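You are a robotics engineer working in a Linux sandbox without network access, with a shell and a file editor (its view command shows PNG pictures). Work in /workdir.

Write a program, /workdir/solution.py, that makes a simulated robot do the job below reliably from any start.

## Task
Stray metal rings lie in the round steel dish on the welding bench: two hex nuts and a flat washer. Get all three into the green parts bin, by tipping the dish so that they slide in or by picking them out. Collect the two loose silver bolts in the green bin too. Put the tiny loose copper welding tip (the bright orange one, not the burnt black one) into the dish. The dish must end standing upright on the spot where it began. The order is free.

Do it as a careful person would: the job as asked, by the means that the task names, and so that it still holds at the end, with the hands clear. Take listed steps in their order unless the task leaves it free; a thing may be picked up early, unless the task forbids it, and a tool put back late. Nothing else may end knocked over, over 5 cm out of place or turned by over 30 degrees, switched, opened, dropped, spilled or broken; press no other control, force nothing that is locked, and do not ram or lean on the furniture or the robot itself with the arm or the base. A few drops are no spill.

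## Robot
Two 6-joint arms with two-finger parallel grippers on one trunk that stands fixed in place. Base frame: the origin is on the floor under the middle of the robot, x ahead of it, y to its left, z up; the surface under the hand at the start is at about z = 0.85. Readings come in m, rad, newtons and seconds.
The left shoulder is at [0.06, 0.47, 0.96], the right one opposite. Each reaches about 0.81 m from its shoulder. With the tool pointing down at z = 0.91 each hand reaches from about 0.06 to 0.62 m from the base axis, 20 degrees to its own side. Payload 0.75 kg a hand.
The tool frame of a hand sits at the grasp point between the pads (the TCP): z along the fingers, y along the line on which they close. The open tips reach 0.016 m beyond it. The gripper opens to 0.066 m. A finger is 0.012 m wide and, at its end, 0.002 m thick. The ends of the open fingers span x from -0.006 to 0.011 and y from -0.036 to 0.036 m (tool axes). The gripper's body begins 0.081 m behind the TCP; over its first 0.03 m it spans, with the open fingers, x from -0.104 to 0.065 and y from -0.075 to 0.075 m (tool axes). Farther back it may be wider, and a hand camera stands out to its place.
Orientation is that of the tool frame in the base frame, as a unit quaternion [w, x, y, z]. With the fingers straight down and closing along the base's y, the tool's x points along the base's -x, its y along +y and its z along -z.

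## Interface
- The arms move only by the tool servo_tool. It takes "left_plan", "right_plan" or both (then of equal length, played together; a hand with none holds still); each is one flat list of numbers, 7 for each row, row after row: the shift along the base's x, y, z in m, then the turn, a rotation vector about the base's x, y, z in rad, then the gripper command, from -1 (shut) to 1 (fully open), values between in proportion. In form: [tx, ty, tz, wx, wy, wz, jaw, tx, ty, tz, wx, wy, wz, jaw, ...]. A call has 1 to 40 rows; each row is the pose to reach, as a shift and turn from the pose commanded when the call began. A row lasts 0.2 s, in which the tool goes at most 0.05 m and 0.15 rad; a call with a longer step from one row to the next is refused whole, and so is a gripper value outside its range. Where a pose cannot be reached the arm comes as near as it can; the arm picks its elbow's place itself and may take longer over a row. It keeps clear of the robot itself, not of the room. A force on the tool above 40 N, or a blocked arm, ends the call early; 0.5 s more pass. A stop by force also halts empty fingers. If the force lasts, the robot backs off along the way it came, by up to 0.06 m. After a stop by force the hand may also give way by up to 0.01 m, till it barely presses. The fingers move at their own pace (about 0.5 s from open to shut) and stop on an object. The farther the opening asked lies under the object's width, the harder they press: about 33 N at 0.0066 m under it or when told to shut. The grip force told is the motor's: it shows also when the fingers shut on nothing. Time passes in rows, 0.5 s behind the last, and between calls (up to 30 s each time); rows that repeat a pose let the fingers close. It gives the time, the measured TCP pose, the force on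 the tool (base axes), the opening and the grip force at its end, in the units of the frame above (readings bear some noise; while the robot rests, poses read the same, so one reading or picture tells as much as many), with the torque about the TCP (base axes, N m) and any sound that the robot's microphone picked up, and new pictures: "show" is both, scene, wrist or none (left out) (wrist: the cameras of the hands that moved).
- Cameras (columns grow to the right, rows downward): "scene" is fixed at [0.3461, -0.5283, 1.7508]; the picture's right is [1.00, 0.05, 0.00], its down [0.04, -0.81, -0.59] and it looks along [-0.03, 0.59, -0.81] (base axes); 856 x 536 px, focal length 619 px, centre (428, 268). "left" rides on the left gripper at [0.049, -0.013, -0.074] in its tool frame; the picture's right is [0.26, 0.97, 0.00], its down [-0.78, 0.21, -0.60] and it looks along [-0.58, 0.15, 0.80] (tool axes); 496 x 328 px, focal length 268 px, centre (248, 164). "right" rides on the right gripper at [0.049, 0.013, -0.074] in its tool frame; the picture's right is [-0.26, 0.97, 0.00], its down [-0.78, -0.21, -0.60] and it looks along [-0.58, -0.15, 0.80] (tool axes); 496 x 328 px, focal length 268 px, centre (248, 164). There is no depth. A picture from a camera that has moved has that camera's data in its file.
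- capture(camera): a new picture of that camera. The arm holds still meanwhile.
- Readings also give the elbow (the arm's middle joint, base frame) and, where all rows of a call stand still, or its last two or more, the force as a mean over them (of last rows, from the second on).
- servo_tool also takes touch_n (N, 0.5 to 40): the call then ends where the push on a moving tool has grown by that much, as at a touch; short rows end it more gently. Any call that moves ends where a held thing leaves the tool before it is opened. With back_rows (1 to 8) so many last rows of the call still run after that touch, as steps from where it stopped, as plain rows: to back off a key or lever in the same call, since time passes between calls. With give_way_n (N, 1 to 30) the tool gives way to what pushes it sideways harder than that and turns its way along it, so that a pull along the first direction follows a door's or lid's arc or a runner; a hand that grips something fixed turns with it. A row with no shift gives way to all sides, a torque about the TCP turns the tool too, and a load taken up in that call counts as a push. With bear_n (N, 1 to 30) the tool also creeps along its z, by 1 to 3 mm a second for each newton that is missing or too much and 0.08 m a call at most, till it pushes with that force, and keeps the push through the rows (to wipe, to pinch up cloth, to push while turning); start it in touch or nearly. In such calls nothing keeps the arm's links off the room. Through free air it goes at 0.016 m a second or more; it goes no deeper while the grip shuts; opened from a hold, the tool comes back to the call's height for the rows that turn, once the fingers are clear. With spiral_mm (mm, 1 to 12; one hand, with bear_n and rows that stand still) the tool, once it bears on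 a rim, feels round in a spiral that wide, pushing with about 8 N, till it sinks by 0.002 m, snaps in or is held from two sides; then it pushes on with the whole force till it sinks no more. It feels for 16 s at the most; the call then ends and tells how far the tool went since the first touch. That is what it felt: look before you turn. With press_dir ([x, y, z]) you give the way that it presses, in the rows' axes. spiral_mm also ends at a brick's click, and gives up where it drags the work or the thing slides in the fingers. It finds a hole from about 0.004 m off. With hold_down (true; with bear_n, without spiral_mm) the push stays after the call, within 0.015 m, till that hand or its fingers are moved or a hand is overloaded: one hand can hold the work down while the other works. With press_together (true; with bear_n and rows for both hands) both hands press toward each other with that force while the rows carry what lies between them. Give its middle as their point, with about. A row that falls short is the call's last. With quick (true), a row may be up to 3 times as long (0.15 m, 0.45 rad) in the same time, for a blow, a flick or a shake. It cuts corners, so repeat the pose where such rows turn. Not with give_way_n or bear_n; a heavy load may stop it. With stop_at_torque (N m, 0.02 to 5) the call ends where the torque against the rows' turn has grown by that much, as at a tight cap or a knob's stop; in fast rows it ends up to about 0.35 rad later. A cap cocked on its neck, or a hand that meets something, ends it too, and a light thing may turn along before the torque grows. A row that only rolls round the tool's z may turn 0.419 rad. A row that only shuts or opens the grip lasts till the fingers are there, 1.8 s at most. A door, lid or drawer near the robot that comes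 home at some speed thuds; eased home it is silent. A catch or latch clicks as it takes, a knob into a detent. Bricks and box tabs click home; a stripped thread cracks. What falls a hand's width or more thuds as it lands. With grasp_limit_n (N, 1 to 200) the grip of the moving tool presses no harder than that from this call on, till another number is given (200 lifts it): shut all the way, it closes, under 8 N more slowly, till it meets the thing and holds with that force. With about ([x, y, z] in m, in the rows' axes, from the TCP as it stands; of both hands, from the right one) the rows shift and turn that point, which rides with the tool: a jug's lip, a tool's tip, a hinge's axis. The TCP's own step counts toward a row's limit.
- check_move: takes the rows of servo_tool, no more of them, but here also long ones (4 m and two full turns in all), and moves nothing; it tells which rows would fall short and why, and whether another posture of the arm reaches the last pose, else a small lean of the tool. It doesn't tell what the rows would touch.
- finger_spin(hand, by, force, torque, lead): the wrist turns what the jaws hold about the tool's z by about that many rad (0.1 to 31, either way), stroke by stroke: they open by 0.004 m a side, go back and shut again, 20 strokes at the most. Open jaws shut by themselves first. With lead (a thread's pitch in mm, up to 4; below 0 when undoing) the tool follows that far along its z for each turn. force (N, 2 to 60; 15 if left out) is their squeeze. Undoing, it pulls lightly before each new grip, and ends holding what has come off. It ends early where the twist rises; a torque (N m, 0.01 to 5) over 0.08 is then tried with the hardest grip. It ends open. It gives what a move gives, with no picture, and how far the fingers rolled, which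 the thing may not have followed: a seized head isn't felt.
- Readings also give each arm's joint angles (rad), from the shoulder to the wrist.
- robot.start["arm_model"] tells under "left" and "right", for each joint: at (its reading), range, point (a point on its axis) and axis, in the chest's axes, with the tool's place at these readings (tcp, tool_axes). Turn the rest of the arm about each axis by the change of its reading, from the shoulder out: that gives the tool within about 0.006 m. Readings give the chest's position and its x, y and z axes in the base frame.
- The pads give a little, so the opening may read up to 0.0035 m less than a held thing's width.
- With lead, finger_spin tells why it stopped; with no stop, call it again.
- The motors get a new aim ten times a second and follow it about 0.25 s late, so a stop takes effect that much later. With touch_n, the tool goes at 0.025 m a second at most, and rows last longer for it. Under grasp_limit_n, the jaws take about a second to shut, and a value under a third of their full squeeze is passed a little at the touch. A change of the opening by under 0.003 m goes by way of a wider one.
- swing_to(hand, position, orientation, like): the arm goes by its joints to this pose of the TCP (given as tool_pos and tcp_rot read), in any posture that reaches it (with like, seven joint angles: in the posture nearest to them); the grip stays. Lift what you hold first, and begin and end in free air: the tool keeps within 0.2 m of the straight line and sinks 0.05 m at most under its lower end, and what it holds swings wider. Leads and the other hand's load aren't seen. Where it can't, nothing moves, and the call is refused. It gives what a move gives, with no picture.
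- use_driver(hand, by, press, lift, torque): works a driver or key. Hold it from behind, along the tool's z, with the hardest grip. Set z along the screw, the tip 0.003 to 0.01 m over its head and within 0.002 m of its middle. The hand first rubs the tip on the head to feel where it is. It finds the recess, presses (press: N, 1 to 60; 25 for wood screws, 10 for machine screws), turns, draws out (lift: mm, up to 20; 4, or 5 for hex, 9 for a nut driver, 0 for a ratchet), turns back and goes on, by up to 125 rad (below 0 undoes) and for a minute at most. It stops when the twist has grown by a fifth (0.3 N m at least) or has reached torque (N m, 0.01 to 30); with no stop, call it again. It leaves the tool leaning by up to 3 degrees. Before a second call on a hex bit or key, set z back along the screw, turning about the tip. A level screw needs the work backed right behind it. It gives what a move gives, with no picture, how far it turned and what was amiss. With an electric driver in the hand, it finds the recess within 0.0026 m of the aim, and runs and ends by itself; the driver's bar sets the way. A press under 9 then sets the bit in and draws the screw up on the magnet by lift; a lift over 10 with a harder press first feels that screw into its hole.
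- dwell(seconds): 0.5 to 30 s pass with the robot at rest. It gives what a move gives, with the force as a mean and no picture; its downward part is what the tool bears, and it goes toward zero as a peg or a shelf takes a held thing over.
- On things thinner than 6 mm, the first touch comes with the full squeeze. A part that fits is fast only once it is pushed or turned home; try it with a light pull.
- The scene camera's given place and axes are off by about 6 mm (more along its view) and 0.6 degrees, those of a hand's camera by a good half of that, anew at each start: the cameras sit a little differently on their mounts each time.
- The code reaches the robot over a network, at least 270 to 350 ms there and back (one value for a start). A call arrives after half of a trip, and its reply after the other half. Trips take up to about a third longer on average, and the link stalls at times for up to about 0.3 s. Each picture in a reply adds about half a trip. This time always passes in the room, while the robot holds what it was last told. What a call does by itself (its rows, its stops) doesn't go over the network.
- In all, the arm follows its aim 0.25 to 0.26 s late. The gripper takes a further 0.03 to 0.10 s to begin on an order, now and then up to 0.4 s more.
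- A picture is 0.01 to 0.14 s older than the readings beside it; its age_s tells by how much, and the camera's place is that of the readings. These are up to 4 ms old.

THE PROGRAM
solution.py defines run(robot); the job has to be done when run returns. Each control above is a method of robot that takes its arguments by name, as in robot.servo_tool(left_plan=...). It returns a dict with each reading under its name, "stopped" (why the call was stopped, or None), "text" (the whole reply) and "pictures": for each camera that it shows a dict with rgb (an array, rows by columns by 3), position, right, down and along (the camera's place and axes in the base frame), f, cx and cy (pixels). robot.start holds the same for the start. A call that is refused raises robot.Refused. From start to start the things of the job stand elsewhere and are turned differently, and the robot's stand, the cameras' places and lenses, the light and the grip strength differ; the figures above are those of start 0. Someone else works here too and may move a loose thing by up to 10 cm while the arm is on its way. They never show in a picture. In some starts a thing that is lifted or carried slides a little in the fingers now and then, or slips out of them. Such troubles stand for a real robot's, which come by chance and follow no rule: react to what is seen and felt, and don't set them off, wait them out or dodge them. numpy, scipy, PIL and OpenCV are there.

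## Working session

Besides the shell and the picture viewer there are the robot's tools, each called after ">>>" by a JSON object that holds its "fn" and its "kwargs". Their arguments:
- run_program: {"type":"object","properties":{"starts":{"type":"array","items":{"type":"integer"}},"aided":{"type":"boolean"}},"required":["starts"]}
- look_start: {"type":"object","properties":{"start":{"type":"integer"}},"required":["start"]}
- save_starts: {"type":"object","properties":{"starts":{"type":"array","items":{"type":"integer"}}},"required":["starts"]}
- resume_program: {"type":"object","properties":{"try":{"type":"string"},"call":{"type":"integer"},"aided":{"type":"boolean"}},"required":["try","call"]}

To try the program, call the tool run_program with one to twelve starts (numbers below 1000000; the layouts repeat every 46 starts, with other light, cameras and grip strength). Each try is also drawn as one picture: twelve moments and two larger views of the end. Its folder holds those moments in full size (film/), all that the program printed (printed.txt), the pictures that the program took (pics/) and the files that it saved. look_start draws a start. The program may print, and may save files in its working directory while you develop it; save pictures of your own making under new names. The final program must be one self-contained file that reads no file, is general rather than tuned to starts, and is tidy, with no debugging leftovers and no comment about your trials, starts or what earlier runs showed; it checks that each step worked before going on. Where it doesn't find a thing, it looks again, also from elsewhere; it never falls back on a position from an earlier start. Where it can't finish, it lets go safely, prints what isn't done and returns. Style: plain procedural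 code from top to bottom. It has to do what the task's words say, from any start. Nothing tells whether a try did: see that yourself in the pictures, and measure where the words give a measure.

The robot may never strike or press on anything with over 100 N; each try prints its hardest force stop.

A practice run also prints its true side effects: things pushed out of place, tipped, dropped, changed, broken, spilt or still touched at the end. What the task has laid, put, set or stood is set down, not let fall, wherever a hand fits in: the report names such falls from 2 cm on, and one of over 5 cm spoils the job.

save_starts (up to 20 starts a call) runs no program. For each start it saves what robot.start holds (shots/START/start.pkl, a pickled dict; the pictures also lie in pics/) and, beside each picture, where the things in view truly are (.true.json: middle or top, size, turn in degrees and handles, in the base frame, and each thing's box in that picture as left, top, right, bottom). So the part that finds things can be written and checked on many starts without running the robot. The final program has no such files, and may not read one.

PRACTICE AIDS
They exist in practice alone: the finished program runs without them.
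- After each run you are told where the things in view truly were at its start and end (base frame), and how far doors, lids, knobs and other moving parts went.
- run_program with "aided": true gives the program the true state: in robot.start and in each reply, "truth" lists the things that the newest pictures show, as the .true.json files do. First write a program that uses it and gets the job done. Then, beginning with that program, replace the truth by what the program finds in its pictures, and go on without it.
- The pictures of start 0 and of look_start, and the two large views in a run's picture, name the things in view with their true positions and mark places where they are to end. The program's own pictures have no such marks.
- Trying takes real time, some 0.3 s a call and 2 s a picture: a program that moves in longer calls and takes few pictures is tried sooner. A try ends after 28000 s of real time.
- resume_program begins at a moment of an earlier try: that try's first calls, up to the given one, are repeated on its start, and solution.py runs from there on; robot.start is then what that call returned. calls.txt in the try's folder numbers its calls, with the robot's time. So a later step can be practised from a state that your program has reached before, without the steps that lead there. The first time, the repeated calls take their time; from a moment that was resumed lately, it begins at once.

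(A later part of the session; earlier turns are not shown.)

View /workdir/tmp/v.png

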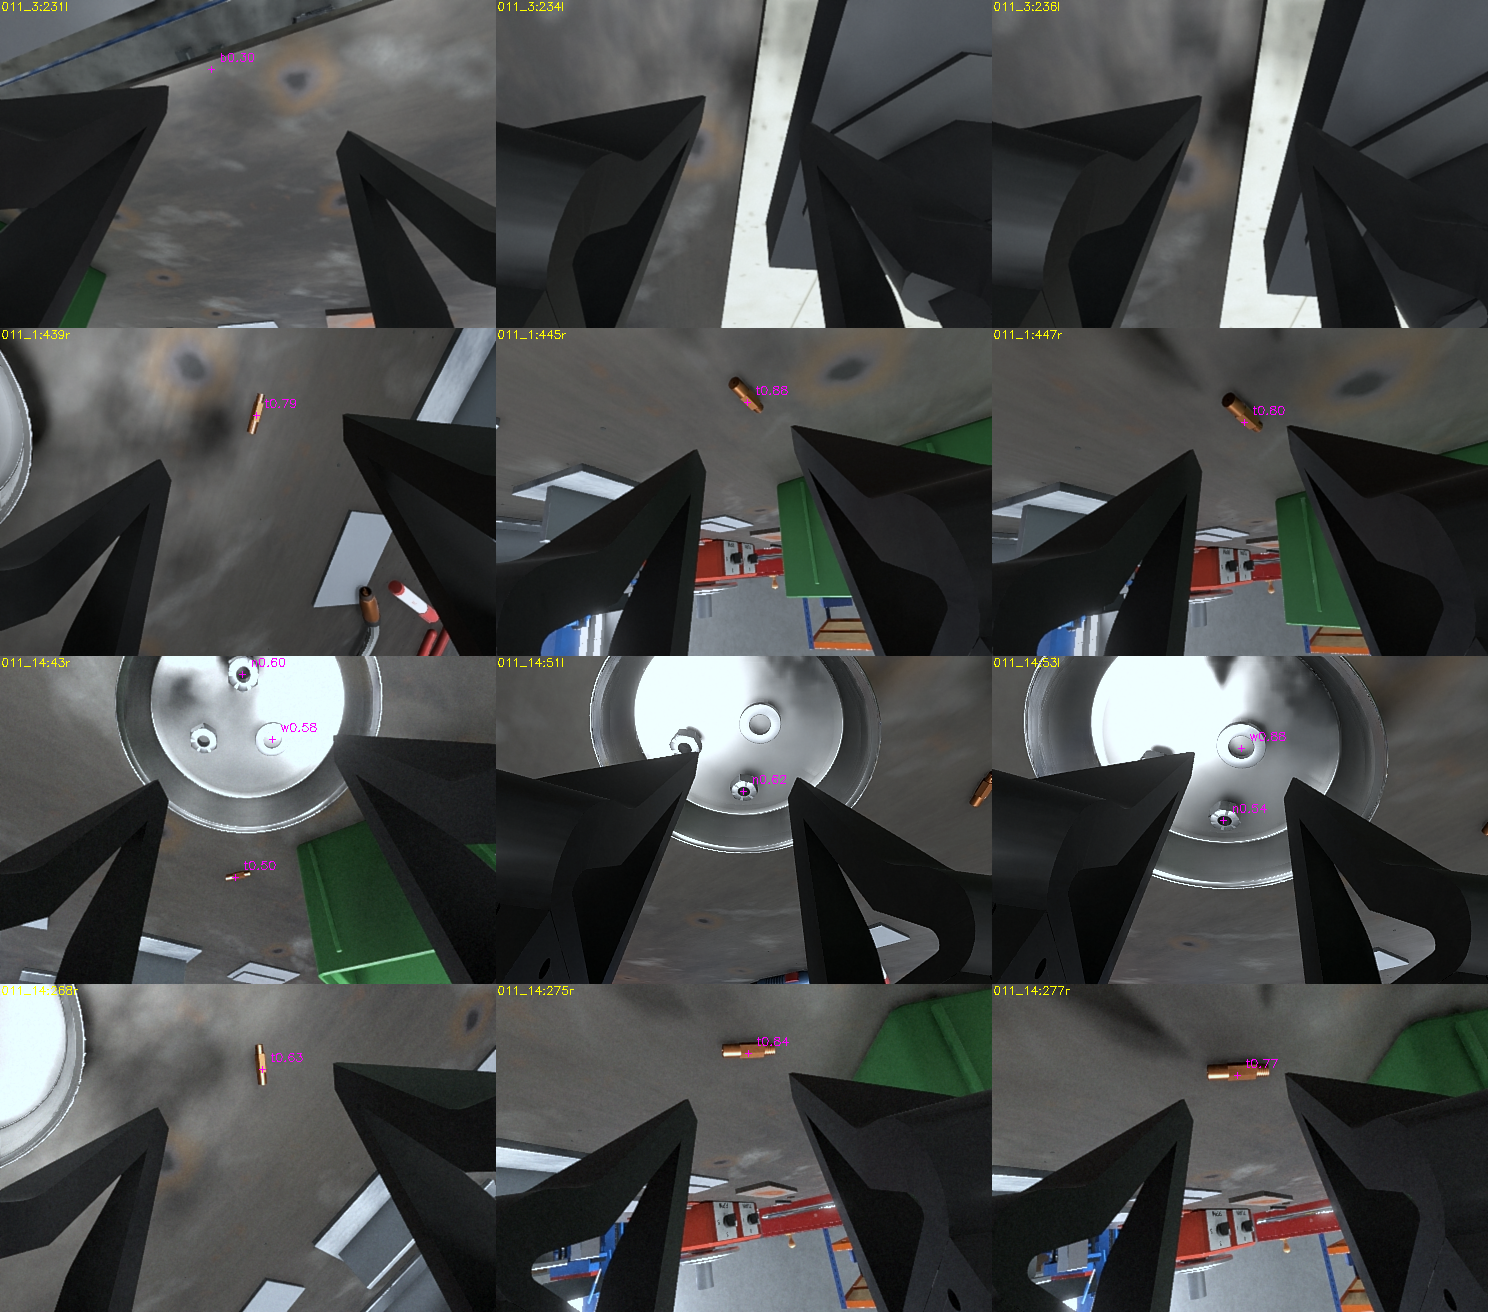

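```bash
cd /workdir; cat src/p1.py src/p2.py
```

```text
"""Pick the rings and bolts into the green bin, then put the copper tip into the steel dish.

Each arm first calibrates its joints and its camera against the bin and its own fingertips.
Every thing is then found, measured from close up, pinched on the surface and set down low.
Lengths are in metres, angles in radians, and poses are true poses in the base frame.
"""
from contextlib import suppress
from itertools import product
from types import SimpleNamespace as Record

import cv2
import numpy as np
from scipy import ndimage
from scipy.optimize import least_squares, lsq_linear
from scipy.spatial.transform import Rotation

BENCH = 0.85
AREA = np.array([[0.16, -0.68], [0.80, 0.68]])  # corners of the bench area within reach
FREE = np.array([[0.0, -0.75], [0.82, 0.58]])  # corners of the area that is taken to be free of tall things
RELAY = np.array([[0.42, 0.0], [0.12, 0.3]])  # middle and half sizes of the area for changing hands
SWEEP = np.array(list(product((0.35, 0.6), (0.0, 0.25, 0.5, -0.25, -0.5))))  # spots that cover the bench
MAP_CORNER, MAP_SIZE = np.array([0.0, -0.8]), np.array([900, 1500])
UP = np.array([0.0, 0.0, 1.0])
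DOWN = np.diag([-1.0, 1.0, -1.0])  # tool axes with the fingers straight down

# The bin, with x toward its low front: half sizes at the top and the foot, and heights.
BIN_TOP, BIN_FOOT, BIN_NOTCH, BIN_LIP = (0.118, 0.075), (0.115, 0.072), 0.063, 0.106
BIN_HEIGHT, BIN_FRONT, BIN_FLOOR = 0.123, 0.0665, 0.004
# The dish: radius and height of its rim and of its floor.
DISH_RIM, DISH_FLOOR = (0.072, 0.042), (0.060, 0.014)
FLOORS = {"bench": 0.0, "bin": BIN_FLOOR, "dish": DISH_FLOOR[1]}

# The loose things: sizes, how many there are, where they belong, and the score from which a match is believed.
KINDS = {
    "washer": Record(long=0.024, wide=0.024, high=0.003, count=1, goal="bin", sure=0.45),
    "nut": Record(long=0.018, wide=0.018, high=0.008, count=2, goal="bin", sure=0.45),
    "bolt": Record(long=0.058, wide=0.010, high=0.014, count=2, goal="bin", sure=0.55),
    "tip": Record(long=0.028, wide=0.007, high=0.007, count=1, goal="dish", sure=0.5),
}
# Ways to take them, best first: the opening, whether by the two ends, and how far askew the fingers may close.
PINCHES = {
    "washer": [(0.038, False, np.inf), (0.032, False, np.inf)],
    "nut": [(0.033, False, np.inf), (0.027, False, np.inf)],
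    "bolt": [(0.038, False, 0.8), (0.024, False, 0.6), (0.066, True, 0.15)],
    "tip": [(0.034, False, 0.8), (0.02, False, 0.6), (0.038, True, 0.8)],
}
LIKELY = 0.3  # the score that is enough where the thing is already expected
BOLT_HEAD = 0.019
RING_EDGES = {"washer": (0.0062, 0.0118), "nut": (0.0043, 0.0084)}  # radii of the hole and the outline
NEAR, FAR = 0.2, 0.33  # distances for a close look and for an overview

OPEN, RELEASE_PLAY, STAND_OFF = 0.066, 0.012, 0.06
FINGERTIPS = np.array([0.003, 0.0, 0.016])  # between the fingers' ends, in the tool frame
HAND_BOXES = [  # opposite corners in the tool frame
    [(-0.032, -0.075, -0.099), (0.032, 0.075, -0.076)],  # crossbar
    [(0.036, -0.024, -0.092), (0.065, 0.024, -0.069)],  # camera
    [(-0.108, -0.024, -0.143), (-0.085, 0.024, -0.100)],  # housing, outer part
    [(-0.085, -0.024, -0.143), (-0.055, 0.024, -0.108)],  # housing, inner part
    [(-0.055, -0.024, -0.140), (0.055, 0.024, -0.113)],  # brackets
    [(-0.032, -0.032, -0.220), (0.032, 0.032, -0.099)],  # motor and wrist
]
SIGHT = np.array([-0.35, 0.0, 0.937])  # the line of sight of a hand camera that its fingers leave free
PARK = np.array([0.17, 0.0, 0.1])  # where an idle hand waits, from its shoulder
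FAULT, RELAY_COST = 5.0, 0.25  # planning costs of an impossible pose and of changing hands
JOINT_RANGE = np.array([[-2.0, -1.0, 0.5, -1.9, 0.3, -2.9], [2.0, 1.17, 2.75, 1.9, 2.1, 2.9]])
# How far each joint's command must lead it, going down and going up; the shoulder's grows with the reach.
FRICTION_LEAD = np.array([[-3, -3, -14, -3, -4, -3], [3, 8, 1, 2, 3, 3]]) / 1000
SHOULDER_LEAD = (-0.083, -0.027)


class Setback(Exception):
    """A step did not work out."""


# ---------------------------------------------------------------- geometry

def turn(axis, angle):
    """The rotation about that axis, for one angle or for many."""
    skew = np.cross(np.eye(3), np.eye(3)["xyz".index(axis)])
    return np.eye(3) + np.multiply.outer(np.sin(angle), skew) + np.multiply.outer(1 - np.cos(angle), skew @ skew)


def rotation(vector):
    return Rotation.from_rotvec(vector).as_matrix()


def length(vector):
    return np.linalg.norm(vector, axis=-1)


def corners(low, high):
    return np.array(list(product(*zip(low, high))))


def direction(heading):
    return np.stack([np.cos(heading), np.sin(heading)], axis=-1)


def changed(record, **fields):
    return Record(**{**vars(record), **fields})


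# ---------------------------------------------------------------- arm model

def make_arm(start, name):
    model = start["arm_model"][name]
    points = np.array(model["point"])
    upper = points[3] - points[1]
    arm = Record(name=name, side=1 if name == "left" else -1,
                 shoulder=points[1] + start["chest position"], upper=length(upper),
                 fore=length(points[5] - points[3]), hand=length(model["tcp"] - points[5]),
                 crook=np.arccos(upper[2] / length(upper)) * np.sign(upper[0]) - model["at"][1],
                 offset=np.zeros(6), rising=np.zeros(6, int),
                 gap=OPEN, load=None, parked=False, mount=None, tried=[])
    arm.aim = read_joints(start, arm)
    return arm


def read_joints(reply, arm):
    mirror = np.array([-arm.side, 1, 1, -arm.side, 1, -arm.side])
    return np.delete(reply[arm.name + "_joint angles"], 2) * mirror


def elbow_place(arm, joints):
    return arm.shoulder + arm.upper * turn("z", joints[..., 0]) @ turn("y", joints[..., 1] + arm.crook) @ UP


def forward(arm, joints):
    """TCP position and tool axes for one set of joint angles or for many."""
    waist, shoulder, elbow, twist, bend, roll = joints.T
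    fore = turn("z", waist) @ turn("y", shoulder + elbow)
    axes = fore @ turn("z", twist) @ turn("y", bend) @ turn("z", roll)
    return elbow_place(arm, joints) + (arm.fore * fore + arm.hand * axes) @ UP, axes


def inverse(arm, position, axes):
    """Elbow-up joint angles for one pose or for many; a pose out of reach is pulled in."""
    wrist = position - arm.hand * axes[..., 2] - arm.shoulder
    span = np.minimum(length(wrist), arm.upper + arm.fore - 0.02)
    waist = np.arctan2(wrist[..., 1], wrist[..., 0])
    slope = np.arccos(wrist[..., 2] / length(wrist))
    above, below = (np.arccos(np.clip((a * a + span * span - b * b) / (2 * a * span), -1, 1))
                    for a, b in ((arm.upper, arm.fore), (arm.fore, arm.upper)))
    rest = np.swapaxes(turn("z", waist) @ turn("y", slope + below), -1, -2) @ axes
    return np.stack([waist, slope - above - arm.crook, above + below + arm.crook,
                     np.arctan2(rest[..., 1, 2], rest[..., 0, 2]),
                     np.arccos(np.clip(rest[..., 2, 2], -1, 1)),
                     np.arctan2(rest[..., 2, 1], -rest[..., 2, 0])], axis=-1)


def true_joints(job, arm):
    return read_joints(job.reply, arm) + arm.offset


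def tool_pose(job, arm):
    return forward(arm, true_joints(job, arm))


def finger_gap(job, arm):
    return job.reply[arm.name + "_finger_gap"]


def finger_hulls(gap):
    """The corners of both fingers in the tool frame."""
    end = corners((-0.003, 0, 0.016), (0.009, 0.003, 0.016))
    root = corners((-0.027, 0, -0.053), (0.027, 0.027, -0.053))
    finger = np.vstack([end[::2], root[::2]]) + [0, gap / 2, 0]
    return [finger, finger * [1, -1, 1]]


# ---------------------------------------------------------------- cameras

def given_camera(picture):
    axes = Rotation.from_matrix(np.c_[picture["right"], picture["down"], picture["along"]])
    return Record(origin=np.array(picture["position"], float), axes=axes.as_matrix(),
                  f=picture["f"], centre=np.array([picture["cx"], picture["cy"]]) - 0.5,
                  rgb=np.array(picture["rgb"], np.float32))


def white_balance(picture):
    """Gains that make the picture's dull parts, mostly the bench, a neutral grey."""
    colours = np.asarray(picture["rgb"], np.float32).reshape(-1, 3) + 1
    low, high = colours.min(axis=1), colours.max(axis=1)
    dull = colours[(low > 30) & (high < 200) & (low > 0.68 * high)]
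    return np.median(dull[:, 1:2] / dull, axis=0)


def nudged(view, error):
    return changed(view, origin=view.origin + error[:3], axes=rotation(error[3:]) @ view.axes)


def project(view, points):
    local = (points - view.origin) @ view.axes
    return view.centre + view.f * local[..., :2] / np.maximum(local[..., 2:], 1e-3)


def back_project(view, pixel, height):
    ray = view.axes @ np.r_[(pixel - view.centre) / view.f, 1]
    return view.origin + ray * (BENCH + height - view.origin[2]) / min(ray[2], -1e-3)


def sample(image, pixels):
    return ndimage.map_coordinates(image, [pixels[..., 1], pixels[..., 0]], order=1,
                                   mode="nearest", output=np.float32)


def silhouette(view, hulls):
    mask = np.zeros(view.rgb.shape[:2], np.uint8)
    for hull in hulls:
        pixels = np.round(np.clip(project(view, hull), -4000, 4000) * 16).astype(np.int32)
        cv2.fillConvexPoly(mask, cv2.convexHull(pixels), 1, shift=4)
    return mask


def grown(mask, pixels):
    disc = cv2.getStructuringElement(cv2.MORPH_ELLIPSE, (2 * pixels + 1, 2 * pixels + 1))
    return cv2.dilate(mask.astype(np.uint8), disc)


def signed_distance(mask):
    inside = mask.astype(np.uint8)
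    return np.where(inside, 0.5 - cv2.distanceTransform(inside, cv2.DIST_L2, 5),
                    cv2.distanceTransform(1 - inside, cv2.DIST_L2, 5) - 0.5)


def arm_hulls(arm, joints):
    """Convex pieces that enclose the whole arm."""
    position, axes = forward(arm, joints)
    elbow, wrist = elbow_place(arm, joints), position - arm.hand * axes[:, 2]
    girth = corners([-0.04] * 3, [0.04] * 3)
    hand = finger_hulls(arm.gap) + [corners(*box) for box in HAND_BOXES]
    return ([np.vstack([elbow + girth, end + girth]) for end in (arm.shoulder, wrist)]
            + [hull @ axes.T + position for hull in hand])


def located(view, error):
    """The view with its camera placed by these joint offsets, or by this scene camera error."""
    if view.arm is None:
        camera = nudged(view.given, error)
        return changed(view, origin=camera.origin, axes=camera.axes)
    position, axes = forward(view.arm, view.joints + error)
    return changed(view, origin=position + axes @ view.arm.mount.origin,
                   axes=axes @ view.arm.mount.axes)


def current_view(job, arm):
    """The newest picture of that hand (None: the scene), with the part that the robot hides."""
    name = arm.name if arm else "scene"
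    given = given_camera(job.reply["pictures"][name])
    given.rgb *= job.gains[name]
    if arm is None:
        view = located(changed(given, given=given, arm=None), job.scene_error)
        hulls = [hull for each in job.arms for hull in arm_hulls(each, true_joints(job, each))]
        view.hidden = grown(silhouette(view, hulls), 6)
    else:
        view = located(changed(given, arm=arm, joints=read_joints(job.reply, arm)), arm.offset)
        view.hidden = grown(silhouette(arm.mount, finger_hulls(finger_gap(job, arm))), 2)
    view.hidden[:3] = view.hidden[-3:] = view.hidden[:, :3] = view.hidden[:, -3:] = 1
    return view


def finger_outline(gap):
    """Points on the fingers' edges as a hand camera sees them, and the edges' directions."""
    points, directions = [], []
    for side in (-1, 1):
        half = side * gap / 2
        for start, step, sense in (
                ((0.0083, half + side * 0.0025, 0.016), (0.0059, side * 0.0116, -0.028), -side),
                ((0.0083, half, 0.016), (-0.0096, 0, 0), side),
                ((-0.0013, half, 0.016), (-0.0099, side * 0.0027, -0.028), side)):
            points.append(start + np.outer(np.linspace(0.12, 0.88, 11), step))
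            directions.append(np.outer(np.full(11, sense), step))
    return np.vstack(points), np.vstack(directions)


def fit_mount(arm, replies):
    """Where the camera sits on the tool, from the open fingers in the pictures of these replies."""
    cameras = [given_camera(reply["pictures"][arm.name]) for reply in replies]
    poses = [forward(arm, read_joints(reply, arm)) for reply in replies]
    origins = [(camera.origin - position) @ axes for camera, (position, axes) in zip(cameras, poses)]
    mount = changed(cameras[0], origin=np.mean(origins, axis=0), axes=poses[0][1].T @ cameras[0].axes)
    bright = cv2.GaussianBlur(np.mean([c.rgb.max(axis=2) for c in cameras], axis=0), (0, 0), 0.8)
    points, directions = finger_outline(replies[0][arm.name + "_finger_gap"])
    outward = (project(mount, points + 0.01 * directions) - project(mount, points))[:, ::-1] * [-1, 1]
    outward /= length(outward)[:, None]

    shifts = np.array(list(product(np.arange(-0.012, 0.0121, 0.001), repeat=3)))
    pixels, shade = project(mount, points - shifts[:, None]), np.log(bright + 10)
    contrast = sample(shade, pixels + 2 * outward) - sample(shade, pixels - 2 * outward)
    best = np.clip(contrast, -0.3, 0.5).mean(axis=1).argmax()

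    steps = np.arange(-3, 3.01, 0.1)
    line = pixels[best] + steps[:, None, None] * outward
    rise = sample(bright, line + outward) - sample(bright, line - outward)
    edges = pixels[best] + steps[ndimage.gaussian_filter1d(rise, 5, axis=0).argmax(axis=0), None] * outward

    def misfit(error):
        miss = ((project(nudged(mount, error), points) - edges) * outward).sum(axis=1)
        return np.r_[miss / 0.5, error[:3] / 0.003, error[3:] / 0.006]

    return nudged(mount, least_squares(misfit, np.r_[shifts[best], 0, 0, 0], x_scale=0.003,
                                       loss="soft_l1").x)


# ---------------------------------------------------------------- the bin

def green_mask(view):
    red, green, blue = cv2.split(cv2.GaussianBlur(view.rgb, (0, 0), 0.7))
    excess = (green - np.maximum(red, blue)) / (np.minimum(green, 100) + 12)
    return ndimage.binary_fill_holes(ndimage.binary_opening(excess > 0.16))


def from_bin(pose, points):
    return np.asarray(points) @ turn("z", pose[2]).T + [pose[0], pose[1], BENCH]


def bin_distance(job, spots):
    """How far these spots lie outside the bin's walls; inside it is negative."""
    local = (spots - job.bin[:2]) @ turn("z", job.bin[2])[:2, :2]
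    return (np.abs(local) - BIN_TOP).max(axis=-1)


def bin_corner(end, side, height):
    half = np.add(BIN_FOOT, np.subtract(BIN_TOP, BIN_FOOT) * height / BIN_HEIGHT)
    return np.array([end * half[0], side * half[1], height])


def bin_walls():
    """The bin's walls and bottom as quadrangles in its own frame."""
    walls = [[bin_corner(*a, 0), bin_corner(*b, 0), bin_corner(*b, top), bin_corner(*a, top)]
             for a, b, top in (((1, 1), (-1, 1), BIN_HEIGHT), ((-1, 1), (-1, -1), BIN_HEIGHT),
                               ((-1, -1), (1, -1), BIN_HEIGHT), ((1, -1), (1, 1), BIN_FRONT))]
    walls.append([wall[0] for wall in walls])
    for side in (-1, 1):
        low, high = bin_corner(1, side, BIN_FRONT), bin_corner(1, side, BIN_HEIGHT)
        walls.append([low, high] + [[x, side * BIN_NOTCH, z] for x, _, z in (high, low)])
    return np.array(walls)


def bin_outline(view, pose):
    """Those points on the bin's edges (in its own frame) that show as its outline in the view."""
    walls = bin_walls()
    points = np.vstack([np.linspace(a, b, int(length(b - a) / 0.005))[1:-1]
                        for wall in walls for a, b in zip(wall, np.roll(wall, 1, axis=0))])
    points = np.unique(points.round(5), axis=0)
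    pixels = project(view, from_bin(pose, points))
    depth = sample(signed_distance(silhouette(view, from_bin(pose, walls))), pixels)
    return points[(np.abs(depth) < 1.3) & (sample(view.hidden, pixels) == 0)]


def green_distance(view):
    """Pixels to the outline of the green area, which is carried on behind what hides it."""
    nearest = ndimage.distance_transform_edt(view.hidden, return_distances=False, return_indices=True)
    green = ndimage.binary_fill_holes(green_mask(view)[nearest[0], nearest[1]])
    return cv2.GaussianBlur(signed_distance(green), (0, 0), 1)


def softened(miss, scale):
    return miss / np.sqrt(1 + np.abs(miss) / scale) / (2 * scale)


def bin_overlap(view, pose, green):
    model, seen = silhouette(view, from_bin(pose, bin_walls())), view.hidden == 0
    either = (green | model) & grown(model, 12) & seen
    return (green & model & seen).sum() / (either.sum() + 50)


def refine_bin(view, pose):
    distance = green_distance(view)
    for scale in (8, 3, 1):
        points, before = bin_outline(view, pose), pose

        def misfit(trial):
            miss = sample(distance, project(view, from_bin(trial, points)))
            return np.r_[softened(miss, scale), (trial - before) / [0.02, 0.02, 0.2]]

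        pose = solve(misfit, pose)
    return pose


def solve(misfit, start):
    """Least squares, with difference steps large enough for values read from pictures."""
    fit = least_squares(lambda x: misfit(start + x - 1), np.ones(len(start)), diff_step=1e-4,
                        x_scale=0.01, max_nfev=15, ftol=1e-4)
    return start + fit.x - 1


def in_area(point):
    return bool(np.all((AREA[0] < point[:2]) & (point[:2] < AREA[1])))


def find_bin(view):
    """The bin's x, y and heading, or None."""
    green = green_mask(view)
    _, _, stats, middles = cv2.connectedComponentsWithStats(grown(green, 3))
    patches = [(area, back_project(view, middle, BIN_HEIGHT / 2))
               for area, middle in zip(stats[1:, cv2.CC_STAT_AREA], middles[1:])]
    patches = [patch for patch in patches if patch[0] > 800 and in_area(patch[1])]
    if not patches:
        return None
    x, y, _ = max(patches, key=lambda patch: patch[0])[1]
    poses = [refine_bin(view, np.array([x, y, heading])) for heading in np.arange(8) * np.pi / 4]
    overlaps = [bin_overlap(view, pose, green) for pose in poses]
    return poses[np.argmax(overlaps)] if max(overlaps) > 0.75 else None


def fit_calibration(job, views, pose):
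    """Fit the bin's pose, the scene camera's error and all joint offsets to the bin's outlines."""
    spread = np.r_[[0.006] * 3, [0.01] * 3, [0.02, 0.008, 0.008, 0.05, 0.025, 0.04] * 2]
    distances = [green_distance(view) for view in views]
    slots = [{None: 3, "left": 9, "right": 15}[view.arm and view.arm.name] for view in views]
    values = np.r_[pose, np.zeros(18)]

    def placed(trial):
        return [located(view, trial[slot:slot + 6]) for view, slot in zip(views, slots)]

    for scale in (16, 8, 4, 2, 1, 1):
        outlines = [bin_outline(view, values[:3]) for view in placed(values)]

        def misses(trial):
            return np.concatenate([sample(distance, project(view, from_bin(trial[:3], points)))
                                   for view, distance, points in zip(placed(trial), distances, outlines)])

        values = solve(lambda trial: np.r_[softened(misses(trial), scale), trial[3:] / spread], values)
    return np.minimum(np.abs(misses(values)), 6).mean(), values
```

```bash
cd /workdir; cat src/p3.py src/p4.py
```

```text
# ---------------------------------------------------------------- the dish and the loose things

def circle_match(view, area, step, circles, faint):
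    """For each spot of a grid over the area, how well edges follow each (radius, height) circle."""
    spots = np.dstack(np.meshgrid(*(np.arange(low, high, step) for low, high in area.T)))
    matches = []
    for radius, height in circles:
        pixels = project(view, np.dstack([spots, np.full(spots.shape[:2], BENCH + height)])).astype(np.float32)
        grey = cv2.remap(view.rgb, pixels, None, cv2.INTER_CUBIC, borderMode=cv2.BORDER_REPLICATE).mean(axis=2)
        dy, dx = np.gradient(cv2.GaussianBlur(grey, (0, 0), 1) - 0.9 * cv2.GaussianBlur(grey, (0, 0), 3))
        energy = dx * dx + dy * dy
        weight = (sample(view.hidden, pixels) == 0) / (energy / 2 + cv2.GaussianBlur(energy, (0, 0), 3) / 2 + faint ** 2)
        reach = int(radius / step) + 4
        y, x = np.mgrid[-reach:reach + 1, -reach:reach + 1]
        band = np.exp(-(np.hypot(x, y) - radius / step) ** 2 / 2)
        band, angle = band / band.sum(), 2 * np.arctan2(y, x)
        matches.append(cv2.filter2D((dx * dx - dy * dy) * weight, -1, band * np.cos(angle), borderType=0)
                       + cv2.filter2D(2 * dx * dy * weight, -1, band * np.sin(angle), borderType=0))
    return spots, np.array(matches)


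def peaks(image, size, least):
    """Rows and columns of the local maxima above that value, highest first."""
    found = np.argwhere((image == ndimage.maximum_filter(image, size)) & (image > least))
    return [tuple(cell) for cell in found[np.argsort(-image[tuple(found.T)])]]


def find_dish(view):
    """The middle of the dish, or None."""
    spots, matches = circle_match(view, AREA, 0.0015, [DISH_RIM, DISH_FLOOR], 2)
    best = peaks(0.65 * matches[0] + 0.35 * matches[1], 20, 0.38)
    return spots[best[0]] if best else None


def place_of(job, at):
    if bin_distance(job, at) < 0:
        return "bin"
    return "dish" if length(at - job.dish) < DISH_RIM[0] else "bench"


def top_of(thing):
    return np.r_[thing.at, BENCH + FLOORS[thing.place] + KINDS[thing.kind].high]


def in_sight(view, walls, point):
    """Whether the view shows this point well: near, not too aslant, and not behind anything."""
    ray = view.origin - point
    way = point + np.outer(np.linspace(0.004, min(BIN_HEIGHT, ray[2]), 40), ray / ray[2])
    return (length(ray) / view.f < (0.0017 if view.arm else 0.003) and ray[2] > 0.25 * length(ray)
            and sample(view.hidden, project(view, point[None]))[0] == 0 and dipping(walls, way[None])[0, 0] < 0)


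def match_rings(view, place, middle, reach):
    area, found = middle + np.array([[-1], [1]]) * (reach + 0.015), []
    for kind, radii in RING_EDGES.items():
        top = FLOORS[place] + KINDS[kind].high
        spots, matches = circle_match(view, area, 0.0005, [(radius, top) for radius in radii], 0.7 if place == "dish" else 2)
        scores = (matches.mean(axis=0) + matches.min(axis=0)) / 2
        found += [Record(kind=kind, at=spots[cell], heading=0.0, place=place, score=scores[cell])
                  for cell in peaks(scores, 25, LIKELY)]
    return found


def rod_pattern(kind):
    """For each side and end of a bolt or tip, pairs of points on it and off it, along and across."""
    end, side = KINDS[kind].long / 2, KINDS[kind].wide / 2
    neck = -end + (0.012 if kind == "bolt" else 0.002)
    parts = []
    for way in (-1, 1):
        parts.append([[(x, way * 0.4 * side), (x, way * (side + off))]
                      for x, off in zip(np.linspace(neck, end - 0.003, 12), [0.003, 0.007, 0.003] * 4)])
        parts.append([[(way * (end - off / 2), fan * 0.0015), (way * (end + off), fan * 0.7 * off)]
                      for off in (0.004, 0.006, 0.008, 0.011) for fan in (-1, 0, 1)])
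    if kind == "bolt":
        parts.append([[(on - end, y), (neck + on, y)] for on in (0.002, 0.003, 0.004)
                      for y in (-0.0075, -0.006, 0.006, 0.0075)])
    return np.array(parts)


def match_rod(view, image, kind, place, middle):
    """The bolt or tip near that spot which stands out best in the image."""
    pattern, height = rod_pattern(kind), BENCH + FLOORS[place] + KINDS[kind].high / 2 + 0.001

    def contrasts(trials):
        at = np.c_[trials[:, :2], np.full(len(trials), height)]
        along = turn("z", trials[:, 2])[..., 0]
        across = np.cross(along, at - view.origin)
        axes = np.stack([along, across / length(across)[:, None]], axis=1)
        values = sample(image, project(view, at[:, None, None, None] + pattern @ axes[:, None, None]))
        return np.nan_to_num(np.tanh(values[..., 0] - values[..., 1]), nan=0.15)

    def cost(trials):
        return -np.average(contrasts(trials).mean(axis=2), axis=1, weights=[2, 1, 2, 1, 1][:len(pattern)])

    reach = KINDS[kind].long / 2
    best, least = search(cost, np.r_[middle - reach, -4], np.r_[middle + reach, 4])
    both = np.array([best, best + [0, 0, np.pi]])
    best = both[cost(both).argmin()]
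    score = (np.quantile(contrasts(best[None])[0, :4], 0.25, axis=1).min() - least) / 2
    return Record(kind=kind, at=best[:2], heading=best[2], place=place, score=score)


def find_things(job, view, walls):
    """The rings, bolts and tips that the view shows on the bench, in the dish and in the bin."""
    scale = view.f / length(back_project(view, view.centre * [1, 0.7], 0) - view.origin) / 1000  # pixels per mm
    soft = cv2.GaussianBlur(view.rgb, (0, 0), max(0.8 * scale, 0.5))
    warmth, white = soft[..., 0] - soft[..., 2], soft.min(axis=2) + 20
    images = {"bolt": 3 * np.log(white) - 4 * np.clip(warmth / white, -0.1, 0.1), "tip": warmth / 45}
    found = match_rings(view, "dish", job.dish, DISH_FLOOR[0])
    for kind, image in images.items():
        shrink = min(0.5 / scale, 1)
        small = cv2.GaussianBlur(cv2.resize(image, None, fx=shrink, fy=shrink, interpolation=cv2.INTER_AREA), (0, 0), 1)
        spots = peaks(cv2.GaussianBlur(ndimage.white_tophat(small, 15), (0, 0), 1.5), 15, 0.35)
        image[view.hidden > 0] = np.nan
        for cell, (place, floor) in product(spots, FLOORS.items()):
            seed = back_project(view, (np.array(cell[::-1]) + 0.5) / shrink - 0.5, floor + 0.005)
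            if in_area(seed) and place_of(job, seed[:2]) == place and in_sight(view, walls, seed):
                if kind == "tip" or place != "dish":
                    found.append(match_rod(view, image, kind, place, seed[:2]))
                if kind == "bolt" and place != "dish":
                    found += match_rings(view, place, seed[:2], 0.012)
    things = []
    for thing in sorted(found, key=lambda thing: -thing.score):
        if (thing.score > LIKELY and place_of(job, thing.at) == thing.place
                and in_sight(view, walls, top_of(thing)) and all(apart(thing, other) > 0.01 for other in things)):
            things.append(thing)
    return things


def apart(thing, other):
    """The least distance from the thing's middle to the other's middle line."""
    return length(np.linspace(*spine(other), 9) - thing.at).min()


# ---------------------------------------------------------------- planning

def spine(thing):
    """The two ends of the thing's middle line, a bolt's head first."""
    size = KINDS[thing.kind]
    return thing.at + np.outer([-0.5, 0.5], (size.long - size.wide) * direction(thing.heading))


def map_cells(points):
    cells = ((np.asarray(points)[..., :2] - MAP_CORNER) * 1000).astype(np.int32)
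    return np.clip(cells, 0, MAP_SIZE - 1)


def obstacles(job):
    """All that is known to stand on the bench, as lines with a height and a width."""
    strokes = []
    if job.bin is not None:
        walls = from_bin(job.bin, bin_walls())
        strokes += [(BIN_FLOOR, 2 * BIN_FOOT[1], from_bin(job.bin, [(-0.04, 0, 0), (0.04, 0, 0)]))]
        strokes += [(wall[2, 2] - BENCH + 0.003, 0.014, wall[2:]) for wall in walls[:4]]
        strokes += [(BIN_HEIGHT + 0.003, 0.014, wall[1:3]) for wall in walls[5:]]
        strokes += [(BIN_HEIGHT, 0.014, from_bin(job.bin, [(-BIN_LIP, y, 0) for y in (-BIN_NOTCH, BIN_NOTCH)]))]
    if job.dish is not None:
        rim = job.dish + (DISH_RIM[0] - 0.001) * direction(np.radians(np.arange(0, 360, 5)))
        strokes += [(DISH_FLOOR[1], 2 * DISH_RIM[0], [job.dish] * 2), (DISH_RIM[1] + 0.002, 0.014, rim)]
    for thing in job.things:
        size, floor = KINDS[thing.kind], FLOORS[thing.place]
        strokes += [(floor + size.high, size.wide + 0.002, spine(thing))]
        if thing.kind == "bolt":
            strokes += [(floor + BOLT_HEAD, BOLT_HEAD, spine(thing)[[0, 0]])]
    return sorted(strokes, key=lambda stroke: stroke[0])


def height_map(job, margins=(0.0, 0.004, 0.012)):
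    """Height above the bench per square mm, in layers with these margins round things."""
    layers = np.full((len(margins), *MAP_SIZE[::-1]), BIN_HEIGHT, np.float32)
    for layer, margin in zip(layers, margins):
        if job.bin is not None and job.dish is not None:
            cv2.rectangle(layer, *map_cells(FREE).tolist(), 0, -1)
        for height, width, line in obstacles(job):
            cv2.polylines(layer, [map_cells(line)], True, height, round(1000 * (width + 2 * margin)))
    return np.dstack(layers)


def hand_points(gap, load):
    """Points along all edges of the hand and of what it holds, in the tool frame."""
    hulls = finger_hulls(gap) + [corners(np.subtract(low, 0.003), np.add(high, 0.003)) for low, high in HAND_BOXES]
    hulls += [load.hull] if load else []
    edges = [(hull[i], hull[i + bit]) for hull in hulls for i in range(8) for bit in (1, 2, 4) if not i & bit]
    return np.unique(np.vstack([np.linspace(a, b, int(length(b - a) / 0.013) + 2) for a, b in edges]), axis=0)


def dipping(heights, spots):
    """For each set of spots, how deep it dips into each layer of the height map."""
    cells = map_cells(spots)
    return (heights[cells[..., 1], cells[..., 0]] + BENCH - spots[..., 2:]).max(axis=1)


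def sinking(heights, arm, position, axes, points):
    """For each pose, how deep hand and forearm would dip into each layer of the height map."""
    wrist, elbow = position - arm.hand * axes[..., 2], elbow_place(arm, inverse(arm, position, axes))
    return dipping(heights, np.concatenate([position[:, None] + points @ np.swapaxes(axes, 1, 2),
                                            np.linspace(wrist, elbow, 24, axis=1) - 0.04 * UP], axis=1))


def strain(joints):
    """How far the joints pass their range, or fold the hand's housing against the forearm."""
    bend, roll = joints[..., 4], joints[..., 5]
    folded = -0.885 * np.sin(bend) * np.cos(roll) - 0.466 * np.cos(bend) - 0.85
    return np.abs(joints - np.clip(joints, *JOINT_RANGE)).sum(axis=-1) + np.maximum(folded, 0)


def pose_cost(heights, arm, position, axes, points):
    """Under FAULT for a pose that can be reached, and left upward, without touching anything."""
    joints = inverse(arm, position, axes)
    fault = strain(joints) / 10 + length(forward(arm, joints)[0] - position)
    dip = sinking(heights, arm, position, axes, points)
    for lift in (0.06, 0.11, 0.16):
        raised = np.maximum(position, [-np.inf, -np.inf, BENCH + 0.02 + lift])
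        above = inverse(arm, raised, axes)
        reached = forward(arm, above)[0]
        bent = (length(reached - raised) > 0.001) & (fault < 0.01)
        dip[bent] = np.maximum(dip[bent], sinking(heights, arm, reached[bent], axes[bent], points))
        fault += strain(above) / 10
    fault += np.maximum(dip[:, 0] - 0.001, 0)
    tight = np.tanh(np.maximum(dip[:, 1:], 0) / 0.01) @ [0.15, 0.04]
    return FAULT * (fault > 1e-6) + 30 * fault + tight + 0.01 * joints[:, 3] ** 2 + 0.003 * joints[:, 5] ** 2


def search(cost, low, high):
    """The values within these bounds of the least cost, by ever finer random trials, and that cost."""
    dice = np.random.default_rng(0)
    trials = dice.uniform(low, high, (1500, len(low)))
    for kept, spread in ((60, 0.1), (40, 0.06), (20, 0.04), (10, 0.02), (5, 0.01)):
        best = trials[np.argsort(cost(trials))[:kept]]
        steps = dice.normal(size=(300, len(low))) * spread * np.minimum(np.subtract(high, low), 2)
        trials = np.vstack([best, np.clip(dice.choice(best, 300) + steps, low, high)])
    costs = cost(trials)
    return trials[costs.argmin()], costs.min()


def attitude(angles):
    """Tool axes from a yaw, a lean about the closing line and a tilt of that line."""
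    return turn("z", angles[..., 0]) @ turn("x", angles[..., 2]) @ turn("y", angles[..., 1]) @ DOWN


def staleness(arm, position, axes):
    """How much each pose is like those that the arm has tried since the last success."""
    joints = inverse(arm, position, axes)
    return sum(np.exp(-length((joints - other) * [2, 1, 1, 1.5, 1.5, 0.5])) for other in arm.tried)


def pinch_pose(thing, values, gap):
    """The pose with the fingers on the floor on both sides of the thing, from an attitude and a shift along it."""
    axes, spot = attitude(values), thing.at + values[..., 3:] * direction(thing.heading)
    ends = np.vstack([finger[:4] for finger in finger_hulls(gap)])
    middle = FINGERTIPS - np.multiply.outer(np.tanh(3 * axes[..., 2, 0]), [0.003, 0, 0])
    middle = (axes @ middle[..., None])[..., 0] - axes[..., 2] * KINDS[thing.kind].high / 2
    height = BENCH + FLOORS[thing.place] - (axes[..., 2, :] @ ends.T).min(axis=-1, keepdims=True)
    return np.concatenate([spot - middle[..., :2], height], axis=-1), axes


def pinch_cost(heights, arm, thing, values, gap):
    position, axes = pinch_pose(thing, values, gap)
    return np.maximum(*(pose_cost(heights, arm, position - back * axes[..., 2], axes, hand_points(gap, None))
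                        for back in (0, STAND_OFF)))


def plan_pinch(heights, arm, thing, opening, endwise, skew_limit):
    size = KINDS[thing.kind]
    sizes = np.array([size.wide, size.long, size.high] if endwise else [size.long, size.wide, size.high])
    tilt, shank = 0.6 * size.high / opening, sizes[0] - size.wide

    def cost(trials):
        position, axes = pinch_pose(thing, trials, opening)
        skew = np.arcsin(np.abs(axes[:, :2, 1] @ direction(thing.heading + endwise * np.pi / 2))) / skew_limit
        return (pinch_cost(heights, arm, thing, trials, opening) + trials ** 2 @ [0, 0.4, 4, 150]
                + np.where(skew < 1, 0.2 * skew ** 2 + 0.3 * skew ** 4, FAULT + skew)
                + 0.1 * staleness(arm, position, axes))

    values, least = search(cost, [-np.pi, -1.0, -tilt, -0.15 * shank], [np.pi, 0.9, tilt, 0.35 * shank])
    position, axes = pinch_pose(thing, values, sizes[1])
    middle = np.r_[thing.at, BENCH + FLOORS[thing.place] + size.high / 2] - position
    hull = (middle + corners(-sizes / 2, sizes / 2) @ turn("z", values[0]).T) @ axes
    return Record(arm=arm, kind=thing.kind, values=values, opening=opening, span=sizes[1], hull=hull, cost=least)


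def plan_grasp(heights, arm, thing):
    """That arm's best grasp of the thing."""
    best = plan_pinch(heights, arm, thing, *PINCHES[thing.kind][0])
    for penalty, pinch in zip((0.25, 0.4), PINCHES[thing.kind][1:]):
        if best.cost > penalty + 0.1:
            grasp = plan_pinch(heights, arm, thing, *pinch)
            best = min(best, changed(grasp, cost=grasp.cost + penalty), key=lambda option: option.cost)
    return best


def plan_release(job, heights, grasp, place, taker=None):
    """The best pose to set the load down in that place; on the bench, where the taker can get it."""
    arm, points = grasp.arm, hand_points(grasp.span + RELEASE_PLAY, grasp)
    middle = {"bin": job.bin[:2], "dish": job.dish, "bench": RELAY[0]}[place]
    room = {"bin": np.array([0.08, 0.08]), "dish": np.array([0.025, 0.025]), "bench": RELAY[1]}[place]

    def resting(trials):
        axes = attitude(trials)
        position = np.c_[trials[:, 3:], np.full(len(trials), BENCH)] - axes @ grasp.hull.mean(axis=0)
        lift = sinking(heights, arm, position, axes, points)[:, 0]
        return position + np.outer(lift, UP), axes, lift - FLOORS[place] - KINDS[grasp.kind].high / 2

    def cost(trials):
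        position, axes, fall = resting(trials)
        spots = trials[:, 3:]
        total = pose_cost(heights, arm, position, axes, points) + 0.1 * staleness(arm, position, axes)
        total += 8 * fall + 200 * fall ** 2 + FAULT * (fall > 0.035)
        if place == "bin":
            return total + 50 * np.maximum(bin_distance(job, spots) + 0.025, 0) + 0.1 * (1 + axes[:, 2, 2])
        if place == "dish":
            return total + 3 * length(spots - job.dish) + 0.1 * (1 + axes[:, 2, 2])
        others = [bin_distance(job, spots), length(spots - job.dish) - 0.03]
        others += [length(spots - thing.at) + 0.03 for thing in job.things]
        far = np.maximum(length(spots - (taker or arm).shoulder[:2]) - 0.52, 0)
        return total + 6 * np.maximum(0.1 - np.min(others, axis=0), 0) + 10 * far ** 2

    best, least = search(cost, np.r_[-np.pi, -0.9, -0.8, middle - room], np.r_[np.pi, 0.8, 0.8, middle + room])
    position, axes, fall = resting(best[None])
    return Record(place=place, at=best[3:], position=position[0], axes=axes[0], fall=fall[0], cost=least, angles=best[:3])


def plan_transfer(job, thing):
    """The best grasp of the thing and where to take it: to its goal, or to the bench for a better grasp."""
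    heights, goal = height_map(job), KINDS[thing.kind].goal
    grasps = [plan_grasp(heights, arm, thing) for arm in job.arms if length(thing.at - arm.shoulder[:2]) < 0.82]
    grasps = [grasp for grasp in grasps if grasp.cost < FAULT]
    options = []
    for grasp in grasps:
        release = plan_release(job, heights, grasp, goal)
        options.append((grasp.cost + release.cost + 0.03 * grasp.arm.parked, grasp, release))
    for grasp, taker in product(grasps, job.arms):
        if min(option[0] for option in options) > grasp.cost + RELAY_COST:
            release = plan_release(job, heights, grasp, "bench", taker)
            onward = plan_grasp(heights, taker, laid(grasp, release))
            cost = grasp.cost + release.cost + onward.cost + plan_release(job, heights, onward, goal).cost
            options.append((cost + RELAY_COST, grasp, release))
    options = [option for option in options if option[2].cost < FAULT]
    if not options:
        raise Setback(f"no hand can take the {thing.kind} where it lies")
    return min(options, key=lambda option: option[0])[1:]


def laid(grasp, release):
    """The held thing as it will lie after the release."""
    along = release.axes @ max(grasp.hull[[4, 2]] - grasp.hull[0], key=length)
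    return Record(kind=grasp.kind, at=release.at, heading=np.arctan2(along[1], along[0]), place=release.place, score=1)


def plan_view(heights, arm, point, distance):
    """The arm's best pose to show the point from about that far."""
    points = hand_points(OPEN, None)

    def pose(trials):
        axes = attitude(trials)
        return point - axes @ arm.mount.origin - axes @ SIGHT * trials[..., 3:], axes

    def cost(trials):
        position, axes = pose(trials)
        sight = axes @ SIGHT
        total = pose_cost(heights, arm, position, axes, points)
        total += FAULT * (sinking(heights, arm, position, axes, points)[:, 2] > -0.025)
        total += (dipping(heights, point - np.linspace(0.03 * sight, 0.2 * sight, 20, axis=1)) > 0) @ [0.5, 0, 0.3]
        total += 2 * np.log(trials[:, 3] / distance) ** 2 + (np.arctan2(length(sight[:, :2]), -sight[:, 2]) - 0.45) ** 2
        total += 3 * np.maximum(0.2 - position[:, 0], 0) + 0.1 * (1 + axes[:, 2, 2])
        return total + 0.5 * staleness(arm, position, axes)

    best, least = search(cost, [-np.pi, -0.75, -0.6, 0.8 * distance], [np.pi, 0.75, 0.6, 2.5 * distance])
    return Record(arm=arm, pose=pose(best), cost=least + 0.03 * arm.parked)
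```

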